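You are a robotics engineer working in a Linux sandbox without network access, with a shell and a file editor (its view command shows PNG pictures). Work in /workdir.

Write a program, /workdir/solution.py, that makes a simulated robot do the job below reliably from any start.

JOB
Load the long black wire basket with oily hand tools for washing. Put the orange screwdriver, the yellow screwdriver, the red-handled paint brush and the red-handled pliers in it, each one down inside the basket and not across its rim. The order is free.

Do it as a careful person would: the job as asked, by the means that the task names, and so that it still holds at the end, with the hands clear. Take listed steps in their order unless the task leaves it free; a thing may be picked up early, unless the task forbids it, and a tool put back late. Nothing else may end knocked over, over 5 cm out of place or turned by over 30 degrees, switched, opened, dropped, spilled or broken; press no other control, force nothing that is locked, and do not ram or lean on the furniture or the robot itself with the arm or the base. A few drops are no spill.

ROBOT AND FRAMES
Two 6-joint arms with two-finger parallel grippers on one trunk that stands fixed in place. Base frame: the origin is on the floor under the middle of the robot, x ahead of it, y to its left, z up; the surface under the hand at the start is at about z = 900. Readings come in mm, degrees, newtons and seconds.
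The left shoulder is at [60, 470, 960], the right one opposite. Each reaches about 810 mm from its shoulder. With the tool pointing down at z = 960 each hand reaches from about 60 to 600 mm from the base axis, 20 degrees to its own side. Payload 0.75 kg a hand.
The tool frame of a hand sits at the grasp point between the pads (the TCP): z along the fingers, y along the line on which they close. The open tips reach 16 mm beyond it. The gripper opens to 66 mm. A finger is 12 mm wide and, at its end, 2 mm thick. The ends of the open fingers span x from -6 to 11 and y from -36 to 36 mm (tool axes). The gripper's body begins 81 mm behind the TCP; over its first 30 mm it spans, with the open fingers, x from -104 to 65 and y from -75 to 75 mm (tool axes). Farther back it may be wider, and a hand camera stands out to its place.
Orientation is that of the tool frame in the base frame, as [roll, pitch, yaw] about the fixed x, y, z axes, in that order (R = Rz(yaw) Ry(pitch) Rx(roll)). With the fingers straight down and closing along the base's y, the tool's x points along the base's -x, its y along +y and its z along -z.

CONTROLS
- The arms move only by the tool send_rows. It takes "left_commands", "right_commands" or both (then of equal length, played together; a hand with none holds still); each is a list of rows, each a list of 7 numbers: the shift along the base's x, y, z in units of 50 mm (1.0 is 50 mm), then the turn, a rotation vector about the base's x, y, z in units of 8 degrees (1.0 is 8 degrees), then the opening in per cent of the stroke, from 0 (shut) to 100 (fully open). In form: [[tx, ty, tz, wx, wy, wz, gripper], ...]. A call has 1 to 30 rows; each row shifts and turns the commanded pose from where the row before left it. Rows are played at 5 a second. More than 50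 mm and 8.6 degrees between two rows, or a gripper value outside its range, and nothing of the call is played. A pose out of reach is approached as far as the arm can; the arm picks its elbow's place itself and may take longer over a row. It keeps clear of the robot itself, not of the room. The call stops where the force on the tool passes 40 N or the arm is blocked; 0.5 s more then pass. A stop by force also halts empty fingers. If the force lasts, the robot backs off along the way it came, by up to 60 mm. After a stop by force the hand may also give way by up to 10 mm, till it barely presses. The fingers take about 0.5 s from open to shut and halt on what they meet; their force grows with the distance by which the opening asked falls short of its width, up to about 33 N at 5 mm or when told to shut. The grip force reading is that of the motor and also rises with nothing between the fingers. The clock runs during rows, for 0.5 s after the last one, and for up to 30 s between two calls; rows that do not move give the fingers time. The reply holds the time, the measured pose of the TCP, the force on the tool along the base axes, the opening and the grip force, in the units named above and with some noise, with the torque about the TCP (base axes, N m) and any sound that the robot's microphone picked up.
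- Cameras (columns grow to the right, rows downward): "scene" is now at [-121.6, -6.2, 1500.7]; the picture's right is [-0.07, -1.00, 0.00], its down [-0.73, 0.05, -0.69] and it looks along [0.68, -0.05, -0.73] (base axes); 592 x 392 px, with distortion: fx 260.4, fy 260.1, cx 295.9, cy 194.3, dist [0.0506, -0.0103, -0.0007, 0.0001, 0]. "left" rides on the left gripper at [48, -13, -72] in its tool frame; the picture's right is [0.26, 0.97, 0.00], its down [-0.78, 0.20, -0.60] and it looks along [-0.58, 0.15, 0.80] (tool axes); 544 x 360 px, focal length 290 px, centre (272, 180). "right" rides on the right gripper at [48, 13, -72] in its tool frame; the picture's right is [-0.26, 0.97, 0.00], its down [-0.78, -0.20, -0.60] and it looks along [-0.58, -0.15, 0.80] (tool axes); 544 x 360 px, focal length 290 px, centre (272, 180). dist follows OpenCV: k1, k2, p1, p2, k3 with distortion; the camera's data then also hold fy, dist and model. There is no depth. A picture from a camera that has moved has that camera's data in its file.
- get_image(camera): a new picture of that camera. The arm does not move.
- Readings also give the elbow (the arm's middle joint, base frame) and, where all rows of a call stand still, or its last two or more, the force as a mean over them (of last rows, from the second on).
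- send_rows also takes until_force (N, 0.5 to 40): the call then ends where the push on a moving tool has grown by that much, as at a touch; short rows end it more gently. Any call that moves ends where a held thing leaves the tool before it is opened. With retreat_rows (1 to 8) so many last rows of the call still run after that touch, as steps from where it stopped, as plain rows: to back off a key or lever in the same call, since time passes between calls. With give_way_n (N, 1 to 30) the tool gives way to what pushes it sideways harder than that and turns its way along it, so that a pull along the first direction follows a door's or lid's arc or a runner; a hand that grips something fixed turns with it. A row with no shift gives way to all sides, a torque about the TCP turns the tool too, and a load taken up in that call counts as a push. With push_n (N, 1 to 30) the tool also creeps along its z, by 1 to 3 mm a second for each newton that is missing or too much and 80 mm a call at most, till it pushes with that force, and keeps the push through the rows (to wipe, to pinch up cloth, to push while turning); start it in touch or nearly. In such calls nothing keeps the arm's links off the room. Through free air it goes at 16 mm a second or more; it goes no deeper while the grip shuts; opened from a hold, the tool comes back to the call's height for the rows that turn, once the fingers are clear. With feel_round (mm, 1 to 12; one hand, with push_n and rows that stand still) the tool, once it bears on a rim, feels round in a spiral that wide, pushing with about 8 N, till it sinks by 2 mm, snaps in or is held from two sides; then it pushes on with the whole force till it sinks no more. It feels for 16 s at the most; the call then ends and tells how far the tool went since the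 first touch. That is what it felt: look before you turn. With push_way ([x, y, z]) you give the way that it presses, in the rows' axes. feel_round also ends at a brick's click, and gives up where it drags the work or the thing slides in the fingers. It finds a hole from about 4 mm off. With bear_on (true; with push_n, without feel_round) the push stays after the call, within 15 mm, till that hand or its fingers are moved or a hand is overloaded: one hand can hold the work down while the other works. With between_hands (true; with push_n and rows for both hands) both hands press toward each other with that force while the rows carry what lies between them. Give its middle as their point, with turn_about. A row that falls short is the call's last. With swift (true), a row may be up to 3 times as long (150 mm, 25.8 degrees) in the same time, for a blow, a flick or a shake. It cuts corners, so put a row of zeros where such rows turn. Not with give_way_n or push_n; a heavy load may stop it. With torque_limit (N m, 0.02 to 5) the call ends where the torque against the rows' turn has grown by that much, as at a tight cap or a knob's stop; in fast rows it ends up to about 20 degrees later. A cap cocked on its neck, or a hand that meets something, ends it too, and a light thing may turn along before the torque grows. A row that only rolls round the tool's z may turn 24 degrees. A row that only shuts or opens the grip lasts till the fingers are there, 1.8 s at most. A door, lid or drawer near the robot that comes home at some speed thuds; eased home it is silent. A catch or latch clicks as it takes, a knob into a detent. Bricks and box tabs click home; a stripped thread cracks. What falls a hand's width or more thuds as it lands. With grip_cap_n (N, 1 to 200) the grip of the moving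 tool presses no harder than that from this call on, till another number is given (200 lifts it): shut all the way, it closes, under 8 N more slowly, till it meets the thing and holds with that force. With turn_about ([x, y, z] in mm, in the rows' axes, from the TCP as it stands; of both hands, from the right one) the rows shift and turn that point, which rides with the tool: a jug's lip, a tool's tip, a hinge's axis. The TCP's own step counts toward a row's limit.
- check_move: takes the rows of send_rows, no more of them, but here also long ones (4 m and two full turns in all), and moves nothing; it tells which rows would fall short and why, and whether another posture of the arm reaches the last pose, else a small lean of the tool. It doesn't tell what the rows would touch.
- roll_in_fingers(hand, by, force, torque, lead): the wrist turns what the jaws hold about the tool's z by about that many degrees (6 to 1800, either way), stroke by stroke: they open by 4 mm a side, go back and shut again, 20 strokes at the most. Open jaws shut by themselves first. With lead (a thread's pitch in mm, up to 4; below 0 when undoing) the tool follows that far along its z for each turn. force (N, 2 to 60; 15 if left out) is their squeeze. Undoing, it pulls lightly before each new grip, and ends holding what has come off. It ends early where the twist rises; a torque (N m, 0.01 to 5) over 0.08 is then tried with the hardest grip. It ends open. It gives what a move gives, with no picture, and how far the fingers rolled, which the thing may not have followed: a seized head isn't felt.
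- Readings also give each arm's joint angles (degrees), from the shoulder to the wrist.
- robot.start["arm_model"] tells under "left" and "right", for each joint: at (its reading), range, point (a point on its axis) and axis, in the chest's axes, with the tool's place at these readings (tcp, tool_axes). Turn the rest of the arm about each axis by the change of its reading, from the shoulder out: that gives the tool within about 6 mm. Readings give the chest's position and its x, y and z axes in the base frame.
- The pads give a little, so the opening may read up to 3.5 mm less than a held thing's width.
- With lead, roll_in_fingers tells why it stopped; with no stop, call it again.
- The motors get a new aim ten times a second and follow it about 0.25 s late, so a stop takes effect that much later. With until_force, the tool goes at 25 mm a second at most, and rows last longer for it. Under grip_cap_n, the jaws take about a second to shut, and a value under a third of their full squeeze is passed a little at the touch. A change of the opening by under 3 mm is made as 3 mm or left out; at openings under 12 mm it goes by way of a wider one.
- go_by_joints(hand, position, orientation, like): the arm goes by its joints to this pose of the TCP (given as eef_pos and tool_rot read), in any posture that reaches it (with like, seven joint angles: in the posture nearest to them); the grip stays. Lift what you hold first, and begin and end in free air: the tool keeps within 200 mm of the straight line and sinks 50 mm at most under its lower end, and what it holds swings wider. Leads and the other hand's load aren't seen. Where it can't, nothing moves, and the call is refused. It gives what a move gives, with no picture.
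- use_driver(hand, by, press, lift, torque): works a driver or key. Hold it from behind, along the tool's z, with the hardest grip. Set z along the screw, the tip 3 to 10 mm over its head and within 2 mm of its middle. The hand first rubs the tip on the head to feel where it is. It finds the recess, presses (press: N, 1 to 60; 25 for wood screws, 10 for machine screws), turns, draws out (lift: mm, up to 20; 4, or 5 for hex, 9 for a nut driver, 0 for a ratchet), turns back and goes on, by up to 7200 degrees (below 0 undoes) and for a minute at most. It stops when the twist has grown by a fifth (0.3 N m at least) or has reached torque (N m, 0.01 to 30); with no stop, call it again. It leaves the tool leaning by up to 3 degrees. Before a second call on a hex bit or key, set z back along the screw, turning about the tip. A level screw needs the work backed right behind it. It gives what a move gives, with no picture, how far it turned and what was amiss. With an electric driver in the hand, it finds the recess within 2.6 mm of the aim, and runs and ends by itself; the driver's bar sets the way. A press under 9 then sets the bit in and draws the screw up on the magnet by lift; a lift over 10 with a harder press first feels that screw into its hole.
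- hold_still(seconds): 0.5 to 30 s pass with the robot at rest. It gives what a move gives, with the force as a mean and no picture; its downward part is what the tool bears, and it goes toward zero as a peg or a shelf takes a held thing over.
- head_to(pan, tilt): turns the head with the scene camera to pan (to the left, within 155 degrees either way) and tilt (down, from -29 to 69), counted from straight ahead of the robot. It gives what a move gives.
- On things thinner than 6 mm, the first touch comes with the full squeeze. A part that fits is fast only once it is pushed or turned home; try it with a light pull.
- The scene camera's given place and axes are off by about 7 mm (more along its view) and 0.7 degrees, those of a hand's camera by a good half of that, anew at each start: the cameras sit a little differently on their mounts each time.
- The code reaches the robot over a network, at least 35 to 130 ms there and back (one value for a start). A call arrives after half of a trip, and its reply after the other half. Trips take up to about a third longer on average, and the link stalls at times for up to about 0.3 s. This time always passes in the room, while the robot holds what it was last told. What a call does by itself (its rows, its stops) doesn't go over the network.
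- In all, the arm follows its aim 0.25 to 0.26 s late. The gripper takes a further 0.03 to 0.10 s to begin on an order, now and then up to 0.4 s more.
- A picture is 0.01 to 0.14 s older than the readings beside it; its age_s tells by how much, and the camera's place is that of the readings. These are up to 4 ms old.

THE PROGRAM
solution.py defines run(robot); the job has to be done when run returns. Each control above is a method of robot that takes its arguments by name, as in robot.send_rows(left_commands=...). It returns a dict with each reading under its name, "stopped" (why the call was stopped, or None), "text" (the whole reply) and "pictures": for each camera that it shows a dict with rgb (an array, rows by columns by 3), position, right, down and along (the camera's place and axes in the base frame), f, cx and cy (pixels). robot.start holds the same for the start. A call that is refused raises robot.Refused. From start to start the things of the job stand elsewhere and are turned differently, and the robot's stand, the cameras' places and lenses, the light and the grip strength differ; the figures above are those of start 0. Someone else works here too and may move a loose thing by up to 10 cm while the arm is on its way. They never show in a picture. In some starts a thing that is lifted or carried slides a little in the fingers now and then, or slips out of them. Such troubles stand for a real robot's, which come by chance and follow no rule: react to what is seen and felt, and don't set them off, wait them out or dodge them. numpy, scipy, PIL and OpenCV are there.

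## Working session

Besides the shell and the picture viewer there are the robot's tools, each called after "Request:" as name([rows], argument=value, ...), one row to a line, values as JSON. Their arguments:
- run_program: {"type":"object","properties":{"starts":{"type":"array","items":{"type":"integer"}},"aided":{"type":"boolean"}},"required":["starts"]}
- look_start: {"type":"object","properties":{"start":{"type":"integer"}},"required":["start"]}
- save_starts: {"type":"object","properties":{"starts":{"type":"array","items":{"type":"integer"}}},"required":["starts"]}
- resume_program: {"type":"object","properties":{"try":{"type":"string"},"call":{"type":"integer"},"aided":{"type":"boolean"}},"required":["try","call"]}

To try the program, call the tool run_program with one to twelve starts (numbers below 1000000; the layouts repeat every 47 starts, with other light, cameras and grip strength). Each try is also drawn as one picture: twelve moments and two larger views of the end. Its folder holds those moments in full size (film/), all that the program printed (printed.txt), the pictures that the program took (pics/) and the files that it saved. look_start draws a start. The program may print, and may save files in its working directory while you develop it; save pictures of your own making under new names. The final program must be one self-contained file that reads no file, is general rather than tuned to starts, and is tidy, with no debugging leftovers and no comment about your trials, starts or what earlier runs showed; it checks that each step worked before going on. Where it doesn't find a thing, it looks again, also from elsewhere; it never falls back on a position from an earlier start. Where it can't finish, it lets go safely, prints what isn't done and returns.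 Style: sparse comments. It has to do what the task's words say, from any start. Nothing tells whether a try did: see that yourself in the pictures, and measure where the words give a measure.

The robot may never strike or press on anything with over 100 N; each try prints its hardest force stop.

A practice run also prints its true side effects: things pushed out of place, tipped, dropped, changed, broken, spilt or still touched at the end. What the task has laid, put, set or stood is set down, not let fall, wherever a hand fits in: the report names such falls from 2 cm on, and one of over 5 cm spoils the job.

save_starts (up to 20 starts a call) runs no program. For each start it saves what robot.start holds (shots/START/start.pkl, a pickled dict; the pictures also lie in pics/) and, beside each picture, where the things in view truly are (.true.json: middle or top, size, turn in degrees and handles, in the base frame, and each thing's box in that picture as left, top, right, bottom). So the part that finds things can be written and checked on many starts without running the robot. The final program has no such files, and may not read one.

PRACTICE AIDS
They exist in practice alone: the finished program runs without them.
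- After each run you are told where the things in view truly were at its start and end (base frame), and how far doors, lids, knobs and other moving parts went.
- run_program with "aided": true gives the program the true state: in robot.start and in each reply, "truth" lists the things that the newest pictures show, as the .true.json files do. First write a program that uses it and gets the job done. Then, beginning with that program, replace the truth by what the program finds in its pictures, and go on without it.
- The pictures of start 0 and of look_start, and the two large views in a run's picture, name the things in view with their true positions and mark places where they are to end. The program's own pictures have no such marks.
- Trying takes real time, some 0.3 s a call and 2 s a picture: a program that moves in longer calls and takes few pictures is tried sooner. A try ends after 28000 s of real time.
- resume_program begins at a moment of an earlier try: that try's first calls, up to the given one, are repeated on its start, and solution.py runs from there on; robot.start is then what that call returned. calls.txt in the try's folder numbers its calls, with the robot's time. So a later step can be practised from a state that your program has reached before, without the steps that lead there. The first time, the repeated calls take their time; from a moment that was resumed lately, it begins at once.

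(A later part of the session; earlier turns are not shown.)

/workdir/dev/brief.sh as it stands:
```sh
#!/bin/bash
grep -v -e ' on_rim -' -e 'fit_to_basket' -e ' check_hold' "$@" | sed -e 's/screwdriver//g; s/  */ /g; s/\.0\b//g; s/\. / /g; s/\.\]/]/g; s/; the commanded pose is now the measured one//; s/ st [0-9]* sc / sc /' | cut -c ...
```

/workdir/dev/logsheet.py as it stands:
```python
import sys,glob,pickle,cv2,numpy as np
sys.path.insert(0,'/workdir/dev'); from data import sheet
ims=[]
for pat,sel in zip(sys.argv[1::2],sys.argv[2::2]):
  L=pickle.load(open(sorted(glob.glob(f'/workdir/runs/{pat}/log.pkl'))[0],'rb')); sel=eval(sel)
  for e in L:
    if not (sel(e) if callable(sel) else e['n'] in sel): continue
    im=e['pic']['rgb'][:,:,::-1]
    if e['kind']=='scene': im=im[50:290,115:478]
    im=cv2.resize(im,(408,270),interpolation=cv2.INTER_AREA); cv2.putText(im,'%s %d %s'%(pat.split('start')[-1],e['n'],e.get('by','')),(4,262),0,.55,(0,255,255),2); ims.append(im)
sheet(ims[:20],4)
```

```bash
cd /workdir; dev/brief.sh runs/023_start59/notes.txt
```

```text
 3 BASKET B([438 -28] 0 0.66) None
 6 14s inspect B([438 -28] 0 0.66) offset [0 0 0] contents [0, 0, 0, 0]
 10 29s inspect B([442 -28] 0 0.66) offset [-3.5 0.4 0 ] contents [0, 0, 0, 0]
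 12 38s locate S([276 44 917] -59 seen 1.00 m 0.69 f 0.70 sc 1.24) orange T([292, 17, 920] yaw -60 tilt 3 z [896, 944])
 12 38s plan_pick H(right ora t11 l0 +) S([276 44 917] -59 seen 1.00 m 0.69 f 0.70 sc 1.24)
 17 52s sight S([265 46 921] -58 seen 1.00 m 0.72 f 0.58 sc 1.27) 
 23 58s sight S([271 42 922] -59 seen 1.00 m 0.87 f 0.73 sc 1.39) 
 27 61s sight S([273 42 921] -60 seen 0.94 m 0.91 f 0.78 sc 1.41) 
 29 63s sight S([275 40 919] -60 seen 0.95 m 0.92 f 0.82 sc 1.47) 
 40 72s touch_down - p[273 45 921] op 49.6 F[ 2 3 11] exp 920
 41 72s sight S([277 39 919] -61 seen 0.96 m 0.80 f 0.77 sc 1.32) 
 45 78s grasp S([275 40 919] -60 seen 0.95 m 0.92 f 0.82 sc 1.47) p[ 281 4 1077] op 25.1 F[ -1 -1 -10]
 46 78s find_in_hand S([ 282 5 1079] -62 seen 0.55 m 0.80 f 0.00 sc 0.37) op 25.1 p[ 282 3 1077] T([300, -22, 1076] yaw -61 tilt 4 z [1051, 1102])
 50 88s find_in_hand S([ 446 -146 1148] 90 seen 0.54 m 0.88 f 0.00 sc 0.43) op 25.1 p[ 446 -144 1147] T([445, -112, 1164] yaw 92 tilt 38 z [1070, 1257])
 56 92s find_in_hand S([ 441 -144 1146] 90 seen 0.54 m 0.88 f 0.00 sc 0.42) op 25.1 p[ 442 -141 1146] T([442, -110, 1163] yaw 91 tilt 39 z [1068, 1258])
 62 97s find_in_hand S([ 439 -113 1091] 90 seen 0.52 m 0.91 f 0.00 sc 0.44) op 25.1 p[ 439 -111 1089] T([438, -81, 1106] yaw 92 tilt 39 z [1012, 1200])
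 72 110s put_in - D(c168 [ 446 -143 1140]->[ 446 -71 1021] z[ 0 5 -9]) T([470, -9, 920] yaw 84 tilt 90 z [904, 935])
 77 124s inspect B([446 -29] -0.1 0.66) offset [-8.1 1.9 0 ] contents [4183, 1167, 0, 1234]
 77 124s locate - orange T([470, -9, 920] yaw 84 tilt 90 z [904, 935])
 79 132s locate S([345 368 909] 120 seen 1.00 m 0.76 f 0.60 sc 1.18) paint brush T([325, 400, 908] yaw 120 tilt 0 z [900, 917])
 79 132s plan_pick H(left pai t-0 l0 -) S([345 368 909] 120 seen 1.00 m 0.76 f 0.60 sc 1.18)
 83 143s sight S([338 372 913] 124 seen 1.00 m 0.94 f 0.85 sc 1.60) 
 89 148s sight S([340 373 911] 124 seen 0.69 m 0.96 f 0.76 sc 1.43) 
 92 151s sight S([342 372 910] 124 seen 0.63 m 0.98 f 0.70 sc 1.38) 
 95 153s sight S([342 371 909] 124 seen 0.68 m 0.96 f 0.72 sc 1.33) 
103 160s touch_down - p[339 378 916] op 44 F[-3 4 11] exp 917
104 160s sight S([339 378 903] 122 seen 0.78 m 0.96 f 0.74 sc 1.31) 
107 165s grasp S([342 371 909] 124 seen 0.68 m 0.96 f 0.72 sc 1.33) p[ 336 379 1074] op 23.7 F[ 2 -1 -8]
108 165s find_in_hand S([ 338 374 1065] 124 seen 0.35 m 1.00 f 0.00 sc 0.41) op 23.7 p[ 335 378 1074] T([322, 401, 1066] yaw 120 tilt 1 z [1057, 1076])
111 169s find_in_hand S([ 450 34 1172] 90 seen 0.34 m 0.99 f 0.00 sc 0.40) op 23.5 p[ 447 43 1174] T([450, 59, 1154] yaw 86 tilt 44 z [1071, 1237])
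117 174s find_in_hand S([ 451 36 1163] 95 seen 0.33 m 0.99 f 0.00 sc 0.39) op 23.5 p[ 448 45 1163] T([449, 61, 1143] yaw 91 tilt 42 z [1062, 1224])
120 176s find_in_hand S([ 451 1 1118] 93 seen 0.33 m 0.99 f 0.00 sc 0.39) op 23.5 p[ 448 10 1117] T([450, 26, 1097] yaw 90 tilt 44 z [1014, 1180])
129 189s put_in - D(c172 [ 444 46 1171]->[ 444 -26 1052] z[ 3 -6 -7]) T([424, -20, 912] yaw 87 tilt 0 z [904, 921])
135 206s inspect B([446 -30] -0.1 0.66) offset [-8.1 1.9 0 ] contents [4076, 5770, 0, 5875]
135 206s locate - paint brush T([424, -20, 912] yaw 87 tilt 0 z [904, 921])
137 214s locate S([ 341 -471 912] -91 seen 1.00 m 0.82 f 0.71 sc 1.19) yellow T([351, -386, 913] yaw 85 tilt 2 z [898, 929])
137 214s plan_pick H(right yel t-33 l-7 +) S([ 341 -471 912] -91 seen 1.00 m 0.82 f 0.71 sc 1.19)
141 222s sight S([ 332 -416 911] 85 seen 1.00 m 0.95 f 0.83 sc 1.71) 
141 222s plan_pick H(right yel t-0 l0 -) S([ 344 -421 913] 85 seen 1.00 m 0.95 f 0.83 sc 1.71)
145 231s sight S([ 345 -410 913] 85 seen 1.00 m 0.94 f 0.86 sc 1.84) 
149 235s sight S([ 344 -418 915] 84 seen 0.63 m 1.00 f 0.59 sc 1.43) 
154 239s sight S([ 344 -420 913] 83 seen 0.60 m 0.99 f 0.61 sc 1.45) 
156 240s sight S([ 345 -421 912] 83 seen 0.64 m 0.98 f 0.64 sc 1.46) 
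167 250s touch_down - p[ 348 -419 916] op 42.2 F[ 0 -2 16] exp 916
168 250s sight S([ 347 -422 910] 82 seen 0.66 m 0.98 f 0.59 sc 1.41) 
171 255s grasp S([ 345 -421 912] 83 seen 0.64 m 0.98 f 0.64 sc 1.46) p[ 346 -418 1075] op 15.8 F[ -0 0 -10]
172 255s find_in_hand S([ 346 -421 1070] 84 seen 0.36 m 0.77 f 0.00 sc 0.28) op 15.8 p[ 347 -419 1075] T([352, -387, 1072] yaw 84 tilt 2 z [1057, 1086])
176 264s find_in_hand S([ 463 -56 1144] -91 seen 0.41 m 0.87 f 0.00 sc 0.33) op 15.8 p[ 459 -61 1157] T([460, -84, 1131] yaw -91 tilt 34 z [1065, 1197])
180 273s find_in_hand S([ 462 -159 1097] 88 seen 0.37 m 0.68 f 0.00 sc 0.22) op 15.8 p[ 462 -159 1107] T([467, -121, 1110] yaw 86 tilt 18 z [1069, 1151])
184 283s find_in_hand S([ 462 -62 1156] -92 seen 0.46 m 0.89 f 0.00 sc 0.38) op 15.8 p[ 458 -67 1172] T([457, -87, 1143] yaw -93 tilt 38 z [1070, 1215])
188 285s find_in_hand S([ 456 -65 1157] -91 seen 0.43 m 0.87 f 0.00 sc 0.35) op 15.8 p[ 452 -71 1172] T([451, -92, 1144] yaw -93 tilt 37 z [1073, 1215])
193 296s find_in_hand S([ 459 -156 1119] 88 seen 0.40 m 0.74 f 0.00 sc 0.26) op 15.8 p[ 459 -158 1130] T([464, -121, 1136] yaw 85 tilt 22 z [1088, 1183])
197 305s find_in_hand S([ 460 -66 1151] -93 seen 0.43 m 0.86 f 0.00 sc 0.35) op 15.8 p[ 456 -72 1166] T([454, -93, 1138] yaw -95 tilt 36 z [1068, 1209])
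203 309s find_in_hand S([ 457 -66 1154] -93 seen 0.43 m 0.86 f 0.00 sc 0.35) op 15.8 p[ 453 -72 1170] T([451, -93, 1142] yaw -95 tilt 36 z [1071, 1213])
204 311s plan_relay S([ 345 -421 912] -37 seen 0.00 m 0.00 f 0.00 sc 0.00) 
224 338s touch_down - p[ 350 -423 916] op 15.8 F[-9 -2 14] exp 932
 STOP call 225 stopped in row 1 (right hand): the force on the tool passed its limit at 40 N (the readings are from after the stop)
 PRINT yellow : stopped in row 1 (right hand): the force on the tool passed its limit at 40 N (the readings are from after the stop)
231 354s inspect B([447 -30] -0.1 0.66) offset [-8.1 1.9 0 ] contents [4274, 6245, 0, 6333]
231 354s locate S([ 347 -421 912] -34 seen 1.00 m 0.99 f 0.85 sc 1.57) yellow T([380, -445, 913] yaw -35 tilt 2 z [898, 929])
231 354s plan_pick H(right yel t-33 l0 +) S([ 347 -421 912] -34 seen 1.00 m 0.99 f 0.85 sc 1.57)
235 363s sight S([ 334 -422 909] -36 seen 1.00 m 0.90 f 0.77 sc 1.64) 
240 368s sight S([ 338 -427 905] -37 seen 1.00 m 1.00 f 0.81 sc 1.75) 
243 370s sight S([ 341 -429 905] -38 seen 1.00 m 1.00 f 0.80 sc 1.68) 
248 374s sight S([ 342 -429 907] -38 seen 1.00 m 0.98 f 0.81 sc 1.70) 
259 383s touch_down - p[ 343 -426 911] op 41.4 F[-4 2 7] exp 911
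260 383s sight S([ 344 -430 909] -38 seen 0.84 m 0.99 f 0.79 sc 1.70) 
263 388s grasp S([ 342 -429 907] -38 seen 1.00 m 0.98 f 0.81 sc 1.70) p[ 261 -366 1071] op 16 F[ 2 -0 -9]
264 388s find_in_hand S([ 263 -368 1066] -38 seen 0.23 m 0.84 f 0.00 sc 0.26) op 16 p[ 261 -366 1071] T([299, -386, 1076] yaw -37 tilt 4 z [1058, 1095])
268 399s find_in_hand S([ 464 -238 1136] 88 seen 0.33 m 0.67 f 0.00 sc 0.21) op 16 p[ 462 -237 1143] T([466, -202, 1118] yaw 86 tilt 40 z [1048, 1188])
274 403s find_in_hand S([ 460 -247 1148] 88 seen 0.24 m 0.80 f 0.00 sc 0.25) op 16 p[ 458 -246 1154] T([462, -212, 1129] yaw 87 tilt 41 z [1058, 1201])
280 408s find_in_hand S([ 456 -167 1088] 95 seen 0.37 m 0.79 f 0.00 sc 0.29) op 16 p[ 453 -166 1095] T([456, -130, 1072] yaw 89 tilt 39 z [1003, 1140])
289 421s put_in - D(c139 [ 458 -240 1148]->[ 458 -83 1017] z[ 3 1 -10]) T([446, -108, 956] yaw 99 tilt 85 z [904, 1009])
294 435s inspect B([447 -29] -0 0.66) offset [-8.1 1.9 0 ] contents [3205, 5485, 1561, 5581]
294 435s locate - yellow T([446, -108, 956] yaw 99 tilt 85 z [904, 1009])
296 442s locate S([ 709 -362 907] 180 seen 1.00 m 0.86 f 0.68 sc 1.47) pliers T([762, -379, 906] yaw 73 tilt 0 z [899, 914])
296 442s plan_pick H(right pli t44 l-4 +) S([ 709 -362 907] 180 seen 1.00 m 0.86 f 0.68 sc 1.47)
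300 449s sight S([ 717 -365 910] -179 seen 1.00 m 0.90 f 0.76 sc 1.58) 
306 455s sight S([ 720 -371 909] -179 seen 1.00 m 0.94 f 0.72 sc 1.54) 
309 458s sight S([ 719 -373 908] -179 seen 1.00 m 0.94 f 0.71 sc 1.52) 
311 459s sight S([ 719 -375 909] -179 seen 1.00 m 0.94 f 0.72 sc 1.49) 
321 468s touch_down - p[ 758 -353 922] op 33.9 F[-34 -2 -1] exp 922
322 468s sight S([ 722 -379 909] -177 seen 0.96 m 0.65 f 0.61 sc 0.98) 
326 471s touch_down - p[ 766 -348 922] op 22.1 F[-10 -2 2] exp 921
329 476s grasp S([ 719 -375 909] -179 seen 1.00 m 0.94 f 0.72 sc 1.49) p[ 623 -416 1076] op 11.8 F[21 1 2]
330 476s find_in_hand S([ 579 -443 1043] -180 seen 0.71 m 0.12 f 0.00 sc -0.18) op 11.8 p[ 622 -416 1075] T([615, -446, 1045] yaw 68 tilt 24 z [998, 1092])
330 476s plan_relay S([ 469 -375 907] 151 seen 0.00 m 0.00 f 0.00 sc 0.00) 
344 498s touch_down - p[ 513 -375 922] op 11.8 F[-3 -1 2] exp 919
 PRINT pliers: it is not in the fingers as it was taken
352 517s inspect B([447 -29] -0.1 0.66) offset [-8.1 1.9 0 ] contents [3239, 5468, 1632, 5597]
352 517s locate S([ 453 -359 907] 149 seen 1.00 m 0.91 f 0.77 sc 1.63) pliers T([489, -393, 906] yaw 41 tilt 0 z [899, 914])
352 517s plan_pick H(right pli t-22 l0 +) S([ 453 -359 907] 149 seen 1.00 m 0.91 f 0.77 sc 1.63)
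357 528s sight S([ 454 -350 907] 150 seen 0.89 m 0.95 f 0.72 sc 1.53) 
361 532s sight S([ 457 -353 908] 149 seen 0.84 m 0.94 f 0.71 sc 1.46) 
366 536s sight S([ 458 -355 909] 148 seen 0.76 m 0.96 f 0.75 sc 1.38) 
369 538s sight S([ 458 -357 908] 149 seen 0.74 m 0.93 f 0.68 sc 1.32) 
379 546s touch_down - p[ 487 -404 926] op 32.6 F[-0 -3 10] exp 917
380 546s sight S([ 459 -359 905] 150 seen 0.68 m 0.92 f 0.58 sc 1.21) 
 STOP call 383 stopped in row 7 (right hand): the held thing left the tool
 PRINT pliers: stopped in row 7 (right hand): the held thing left the tool
391 567s inspect B([449 -29] 0.2 0.66) offset [-8.1 1.9 0 ] contents [3553, 5856, 1647, 5991]
391 567s locate S([ 459 -369 907] 150 seen 1.00 m 0.91 f 0.77 sc 1.63) pliers T([495, -403, 906] yaw 42 tilt 0 z [899, 914])
391 567s plan_pick H(right pli t22 l0 -) S([ 459 -369 907] 150 seen 1.00 m 0.91 f 0.77 sc 1.63)
395 574s sight S([ 460 -355 909] 146 seen 0.80 m 0.94 f 0.63 sc 1.27) 
401 579s sight S([ 464 -357 908] 145 seen 0.74 m 0.97 f 0.61 sc 1.28) 
405 582s sight S([ 461 -356 906] 147 seen 0.55 m 0.95 f 0.52 sc 1.12) 
407 584s sight S([ 462 -359 906] 146 seen 0.42 m 0.92 f 0.39 sc 0.87) 
417 592s touch_down - p[ 486 -403 922] op 33 F[-2 -3 8] exp 918
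418 592s sight S([ 457 -306 907] 130 seen 0.58 m 0.46 f 0.31 sc 0.32) 
 PRINT pliers: it is no longer under the hand
425 611s inspect B([447 -29] 0.1 0.66) offset [-8.1 1.9 0 ] contents [3507, 6118, 1627, 6231]
425 611s locate - pliers T([495, -403, 906] yaw 42 tilt 0 z [899, 914])
428 614s inspect B([447 -29] 0 0.66) offset [-8.1 1.9 0 ] contents [3426, 5839, 1630, 5954]
434 632s inspect B([447 -30] -0 0.66) offset [-8.1 1.9 0 ] contents [3605, 6013, 1594, 6161]
434 632s locate S([ 459 -369 907] 150 seen 1.00 m 0.93 f 0.79 sc 1.66) pliers T([495, -403, 906] yaw 42 tilt 0 z [899, 914])
434 632s plan_pick H(right pli t-22 l0 +) S([ 459 -369 907] 150 seen 1.00 m 0.93 f 0.79 sc 1.66)
439 643s sight S([ 460 -361 907] 150 seen 0.86 m 0.95 f 0.68 sc 1.49) 
445 649s sight S([ 462 -363 908] 149 seen 0.88 m 0.95 f 0.76 sc 1.52) 
449 652s sight S([ 463 -366 909] 149 seen 0.82 m 0.95 f 0.73 sc 1.38) 
454 656s sight S([ 463 -368 908] 150 seen 0.74 m 0.93 f 0.68 sc 1.33) 
465 666s touch_down - p[ 492 -417 926] op 33.9 F[-4 -1 6] exp 918
466 666s sight S([ 464 -369 906] 150 seen 0.67 m 0.92 f 0.62 sc 1.21) 
469 671s grasp S([ 463 -368 908] 150 seen 0.74 m 0.93 f 0.68 sc 1.33) p[ 524 -475 1081] op 12.2 F[-27 4 -16]
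470 671s find_in_hand S([ 501 -428 1076] 148 seen 0.44 m 0.98 f 0.00 sc 0.43) op 12.2 p[ 525 -474 1082] T([530, -459, 1059] yaw 41 tilt 16 z [1032, 1087])
 STOP call 471 stopped in row 1 (right hand): the held thing left the tool
 PRINT pliers: stopped in row 1 (right hand): the held thing left the tool
478 687s inspect B([447 -30] -0 0.66) offset [-8.1 1.9 0 ] contents [3302, 5397, 1610, 5524]
478 687s locate S([ 446 -422 907] 145 seen 1.00 m 0.92 f 0.79 sc 1.62) pliers T([478, -458, 908] yaw 37 tilt 1 z [899, 917])
478 687s plan_pick H(right pli t-11 l0 +) S([ 446 -422 907] 145 seen 1.00 m 0.92 f 0.79 sc 1.62)
482 696s sight S([ 445 -414 904] 145 seen 1.00 m 0.95 f 0.63 sc 1.41) 
487 700s sight S([ 448 -417 906] 144 seen 0.84 m 0.96 f 0.61 sc 1.35) 
489 702s sight S([ 449 -418 908] 143 seen 0.82 m 0.97 f 0.60 sc 1.29) 
493 705s sight S([ 450 -419 909] 143 seen 0.77 m 0.98 f 0.59 sc 1.30) 
503 713s touch_down - p[ 501 -427 918] op 33.3 F[2 0 9] exp 919
504 713s sight S([ 451 -420 910] 143 seen 0.72 m 0.98 f 0.55 sc 1.22) 
507 718s grasp S([ 450 -419 909] 143 seen 0.77 m 0.98 f 0.59 sc 1.30) p[ 527 -432 1071] op 13.4 F[-29 -1 -16]
508 718s find_in_hand S([ 478 -420 1070] 139 seen 0.62 m 0.99 f 0.00 sc 0.53) op 13.4 p[ 527 -432 1071] T([504, -455, 1062] yaw 31 tilt 6 z [1044, 1079])
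511 723s find_in_hand S([ 439 -76 1116] 101 seen 0.65 m 0.95 f 0.00 sc 0.51) op 13.4 p[ 449 -106 1155] T([441, -115, 1131] yaw 15 tilt 64 z [1089, 1173])
514 727s find_in_hand S([ 449 -30 1138] 88 seen 0.65 m 0.93 f 0.00 sc 0.51) op 13.4 p[ 448 -78 1156] T([441, -64, 1128] yaw -53 tilt 68 z [1060, 1195])
520 731s find_in_hand S([ 444 -29 1154] 90 seen 0.65 m 0.94 f 0.00 sc 0.52) op 13.4 p[ 444 -77 1171] T([438, -63, 1143] yaw -52 tilt 68 z [1074, 1211])
524 734s find_in_hand S([ 442 -29 1109] 90 seen 0.62 m 0.94 f 0.00 sc 0.50) op 13.4 p[ 442 -77 1126] T([435, -62, 1097] yaw -51 tilt 68 z [1029, 1165])
533 744s put_in - D(c218 [ 447 -78 1160]->[ 447 -78 1072] z[ 9 0 -5]) T([437, 2, 931] yaw -17 tilt 15 z [908, 953])
539 762s inspect B([447 -30] 0 0.66) offset [-8.1 1.9 0 ] contents [3550, 7657, 1611, 7902]
539 762s locate - pliers T([437, 2, 931] yaw -17 tilt 15 z [908, 953])
542 765s inspect B([447 -30] -0.1 0.66) offset [-8.1 1.9 0 ] contents [3483, 7896, 1552, 8128]
 PRINT All four tools are in the basket.
```

View /workdir/runs/023_start59/film.png

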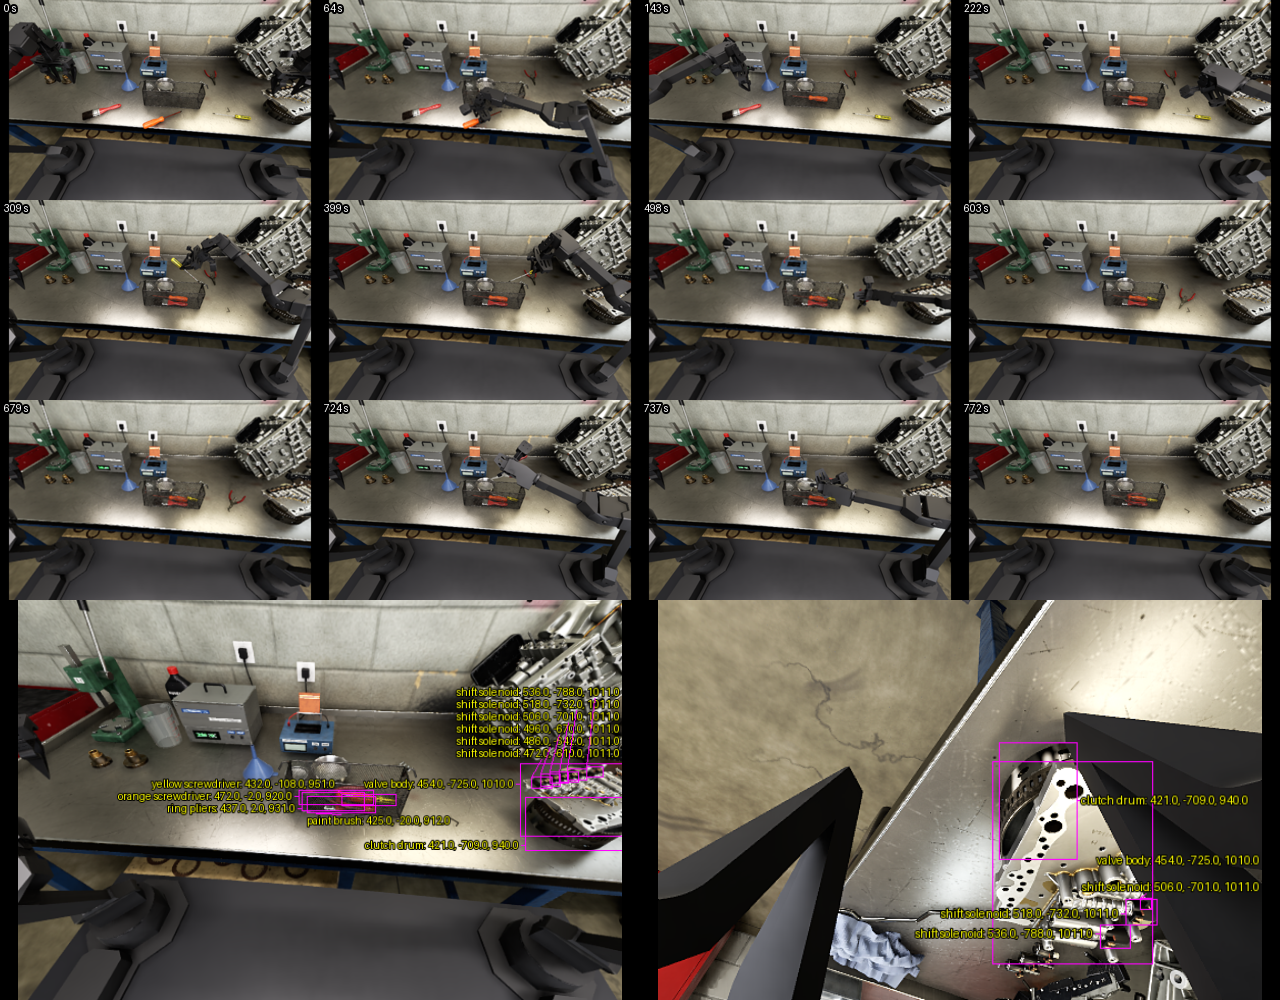

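```bash
cd /workdir && python3 dev/logsheet.py 023_start59 '(141,172,176,180,184,188,193,197,203,235,264,330,357,380,395,418,439,466,482,504)'
```

```text
(no output)
```

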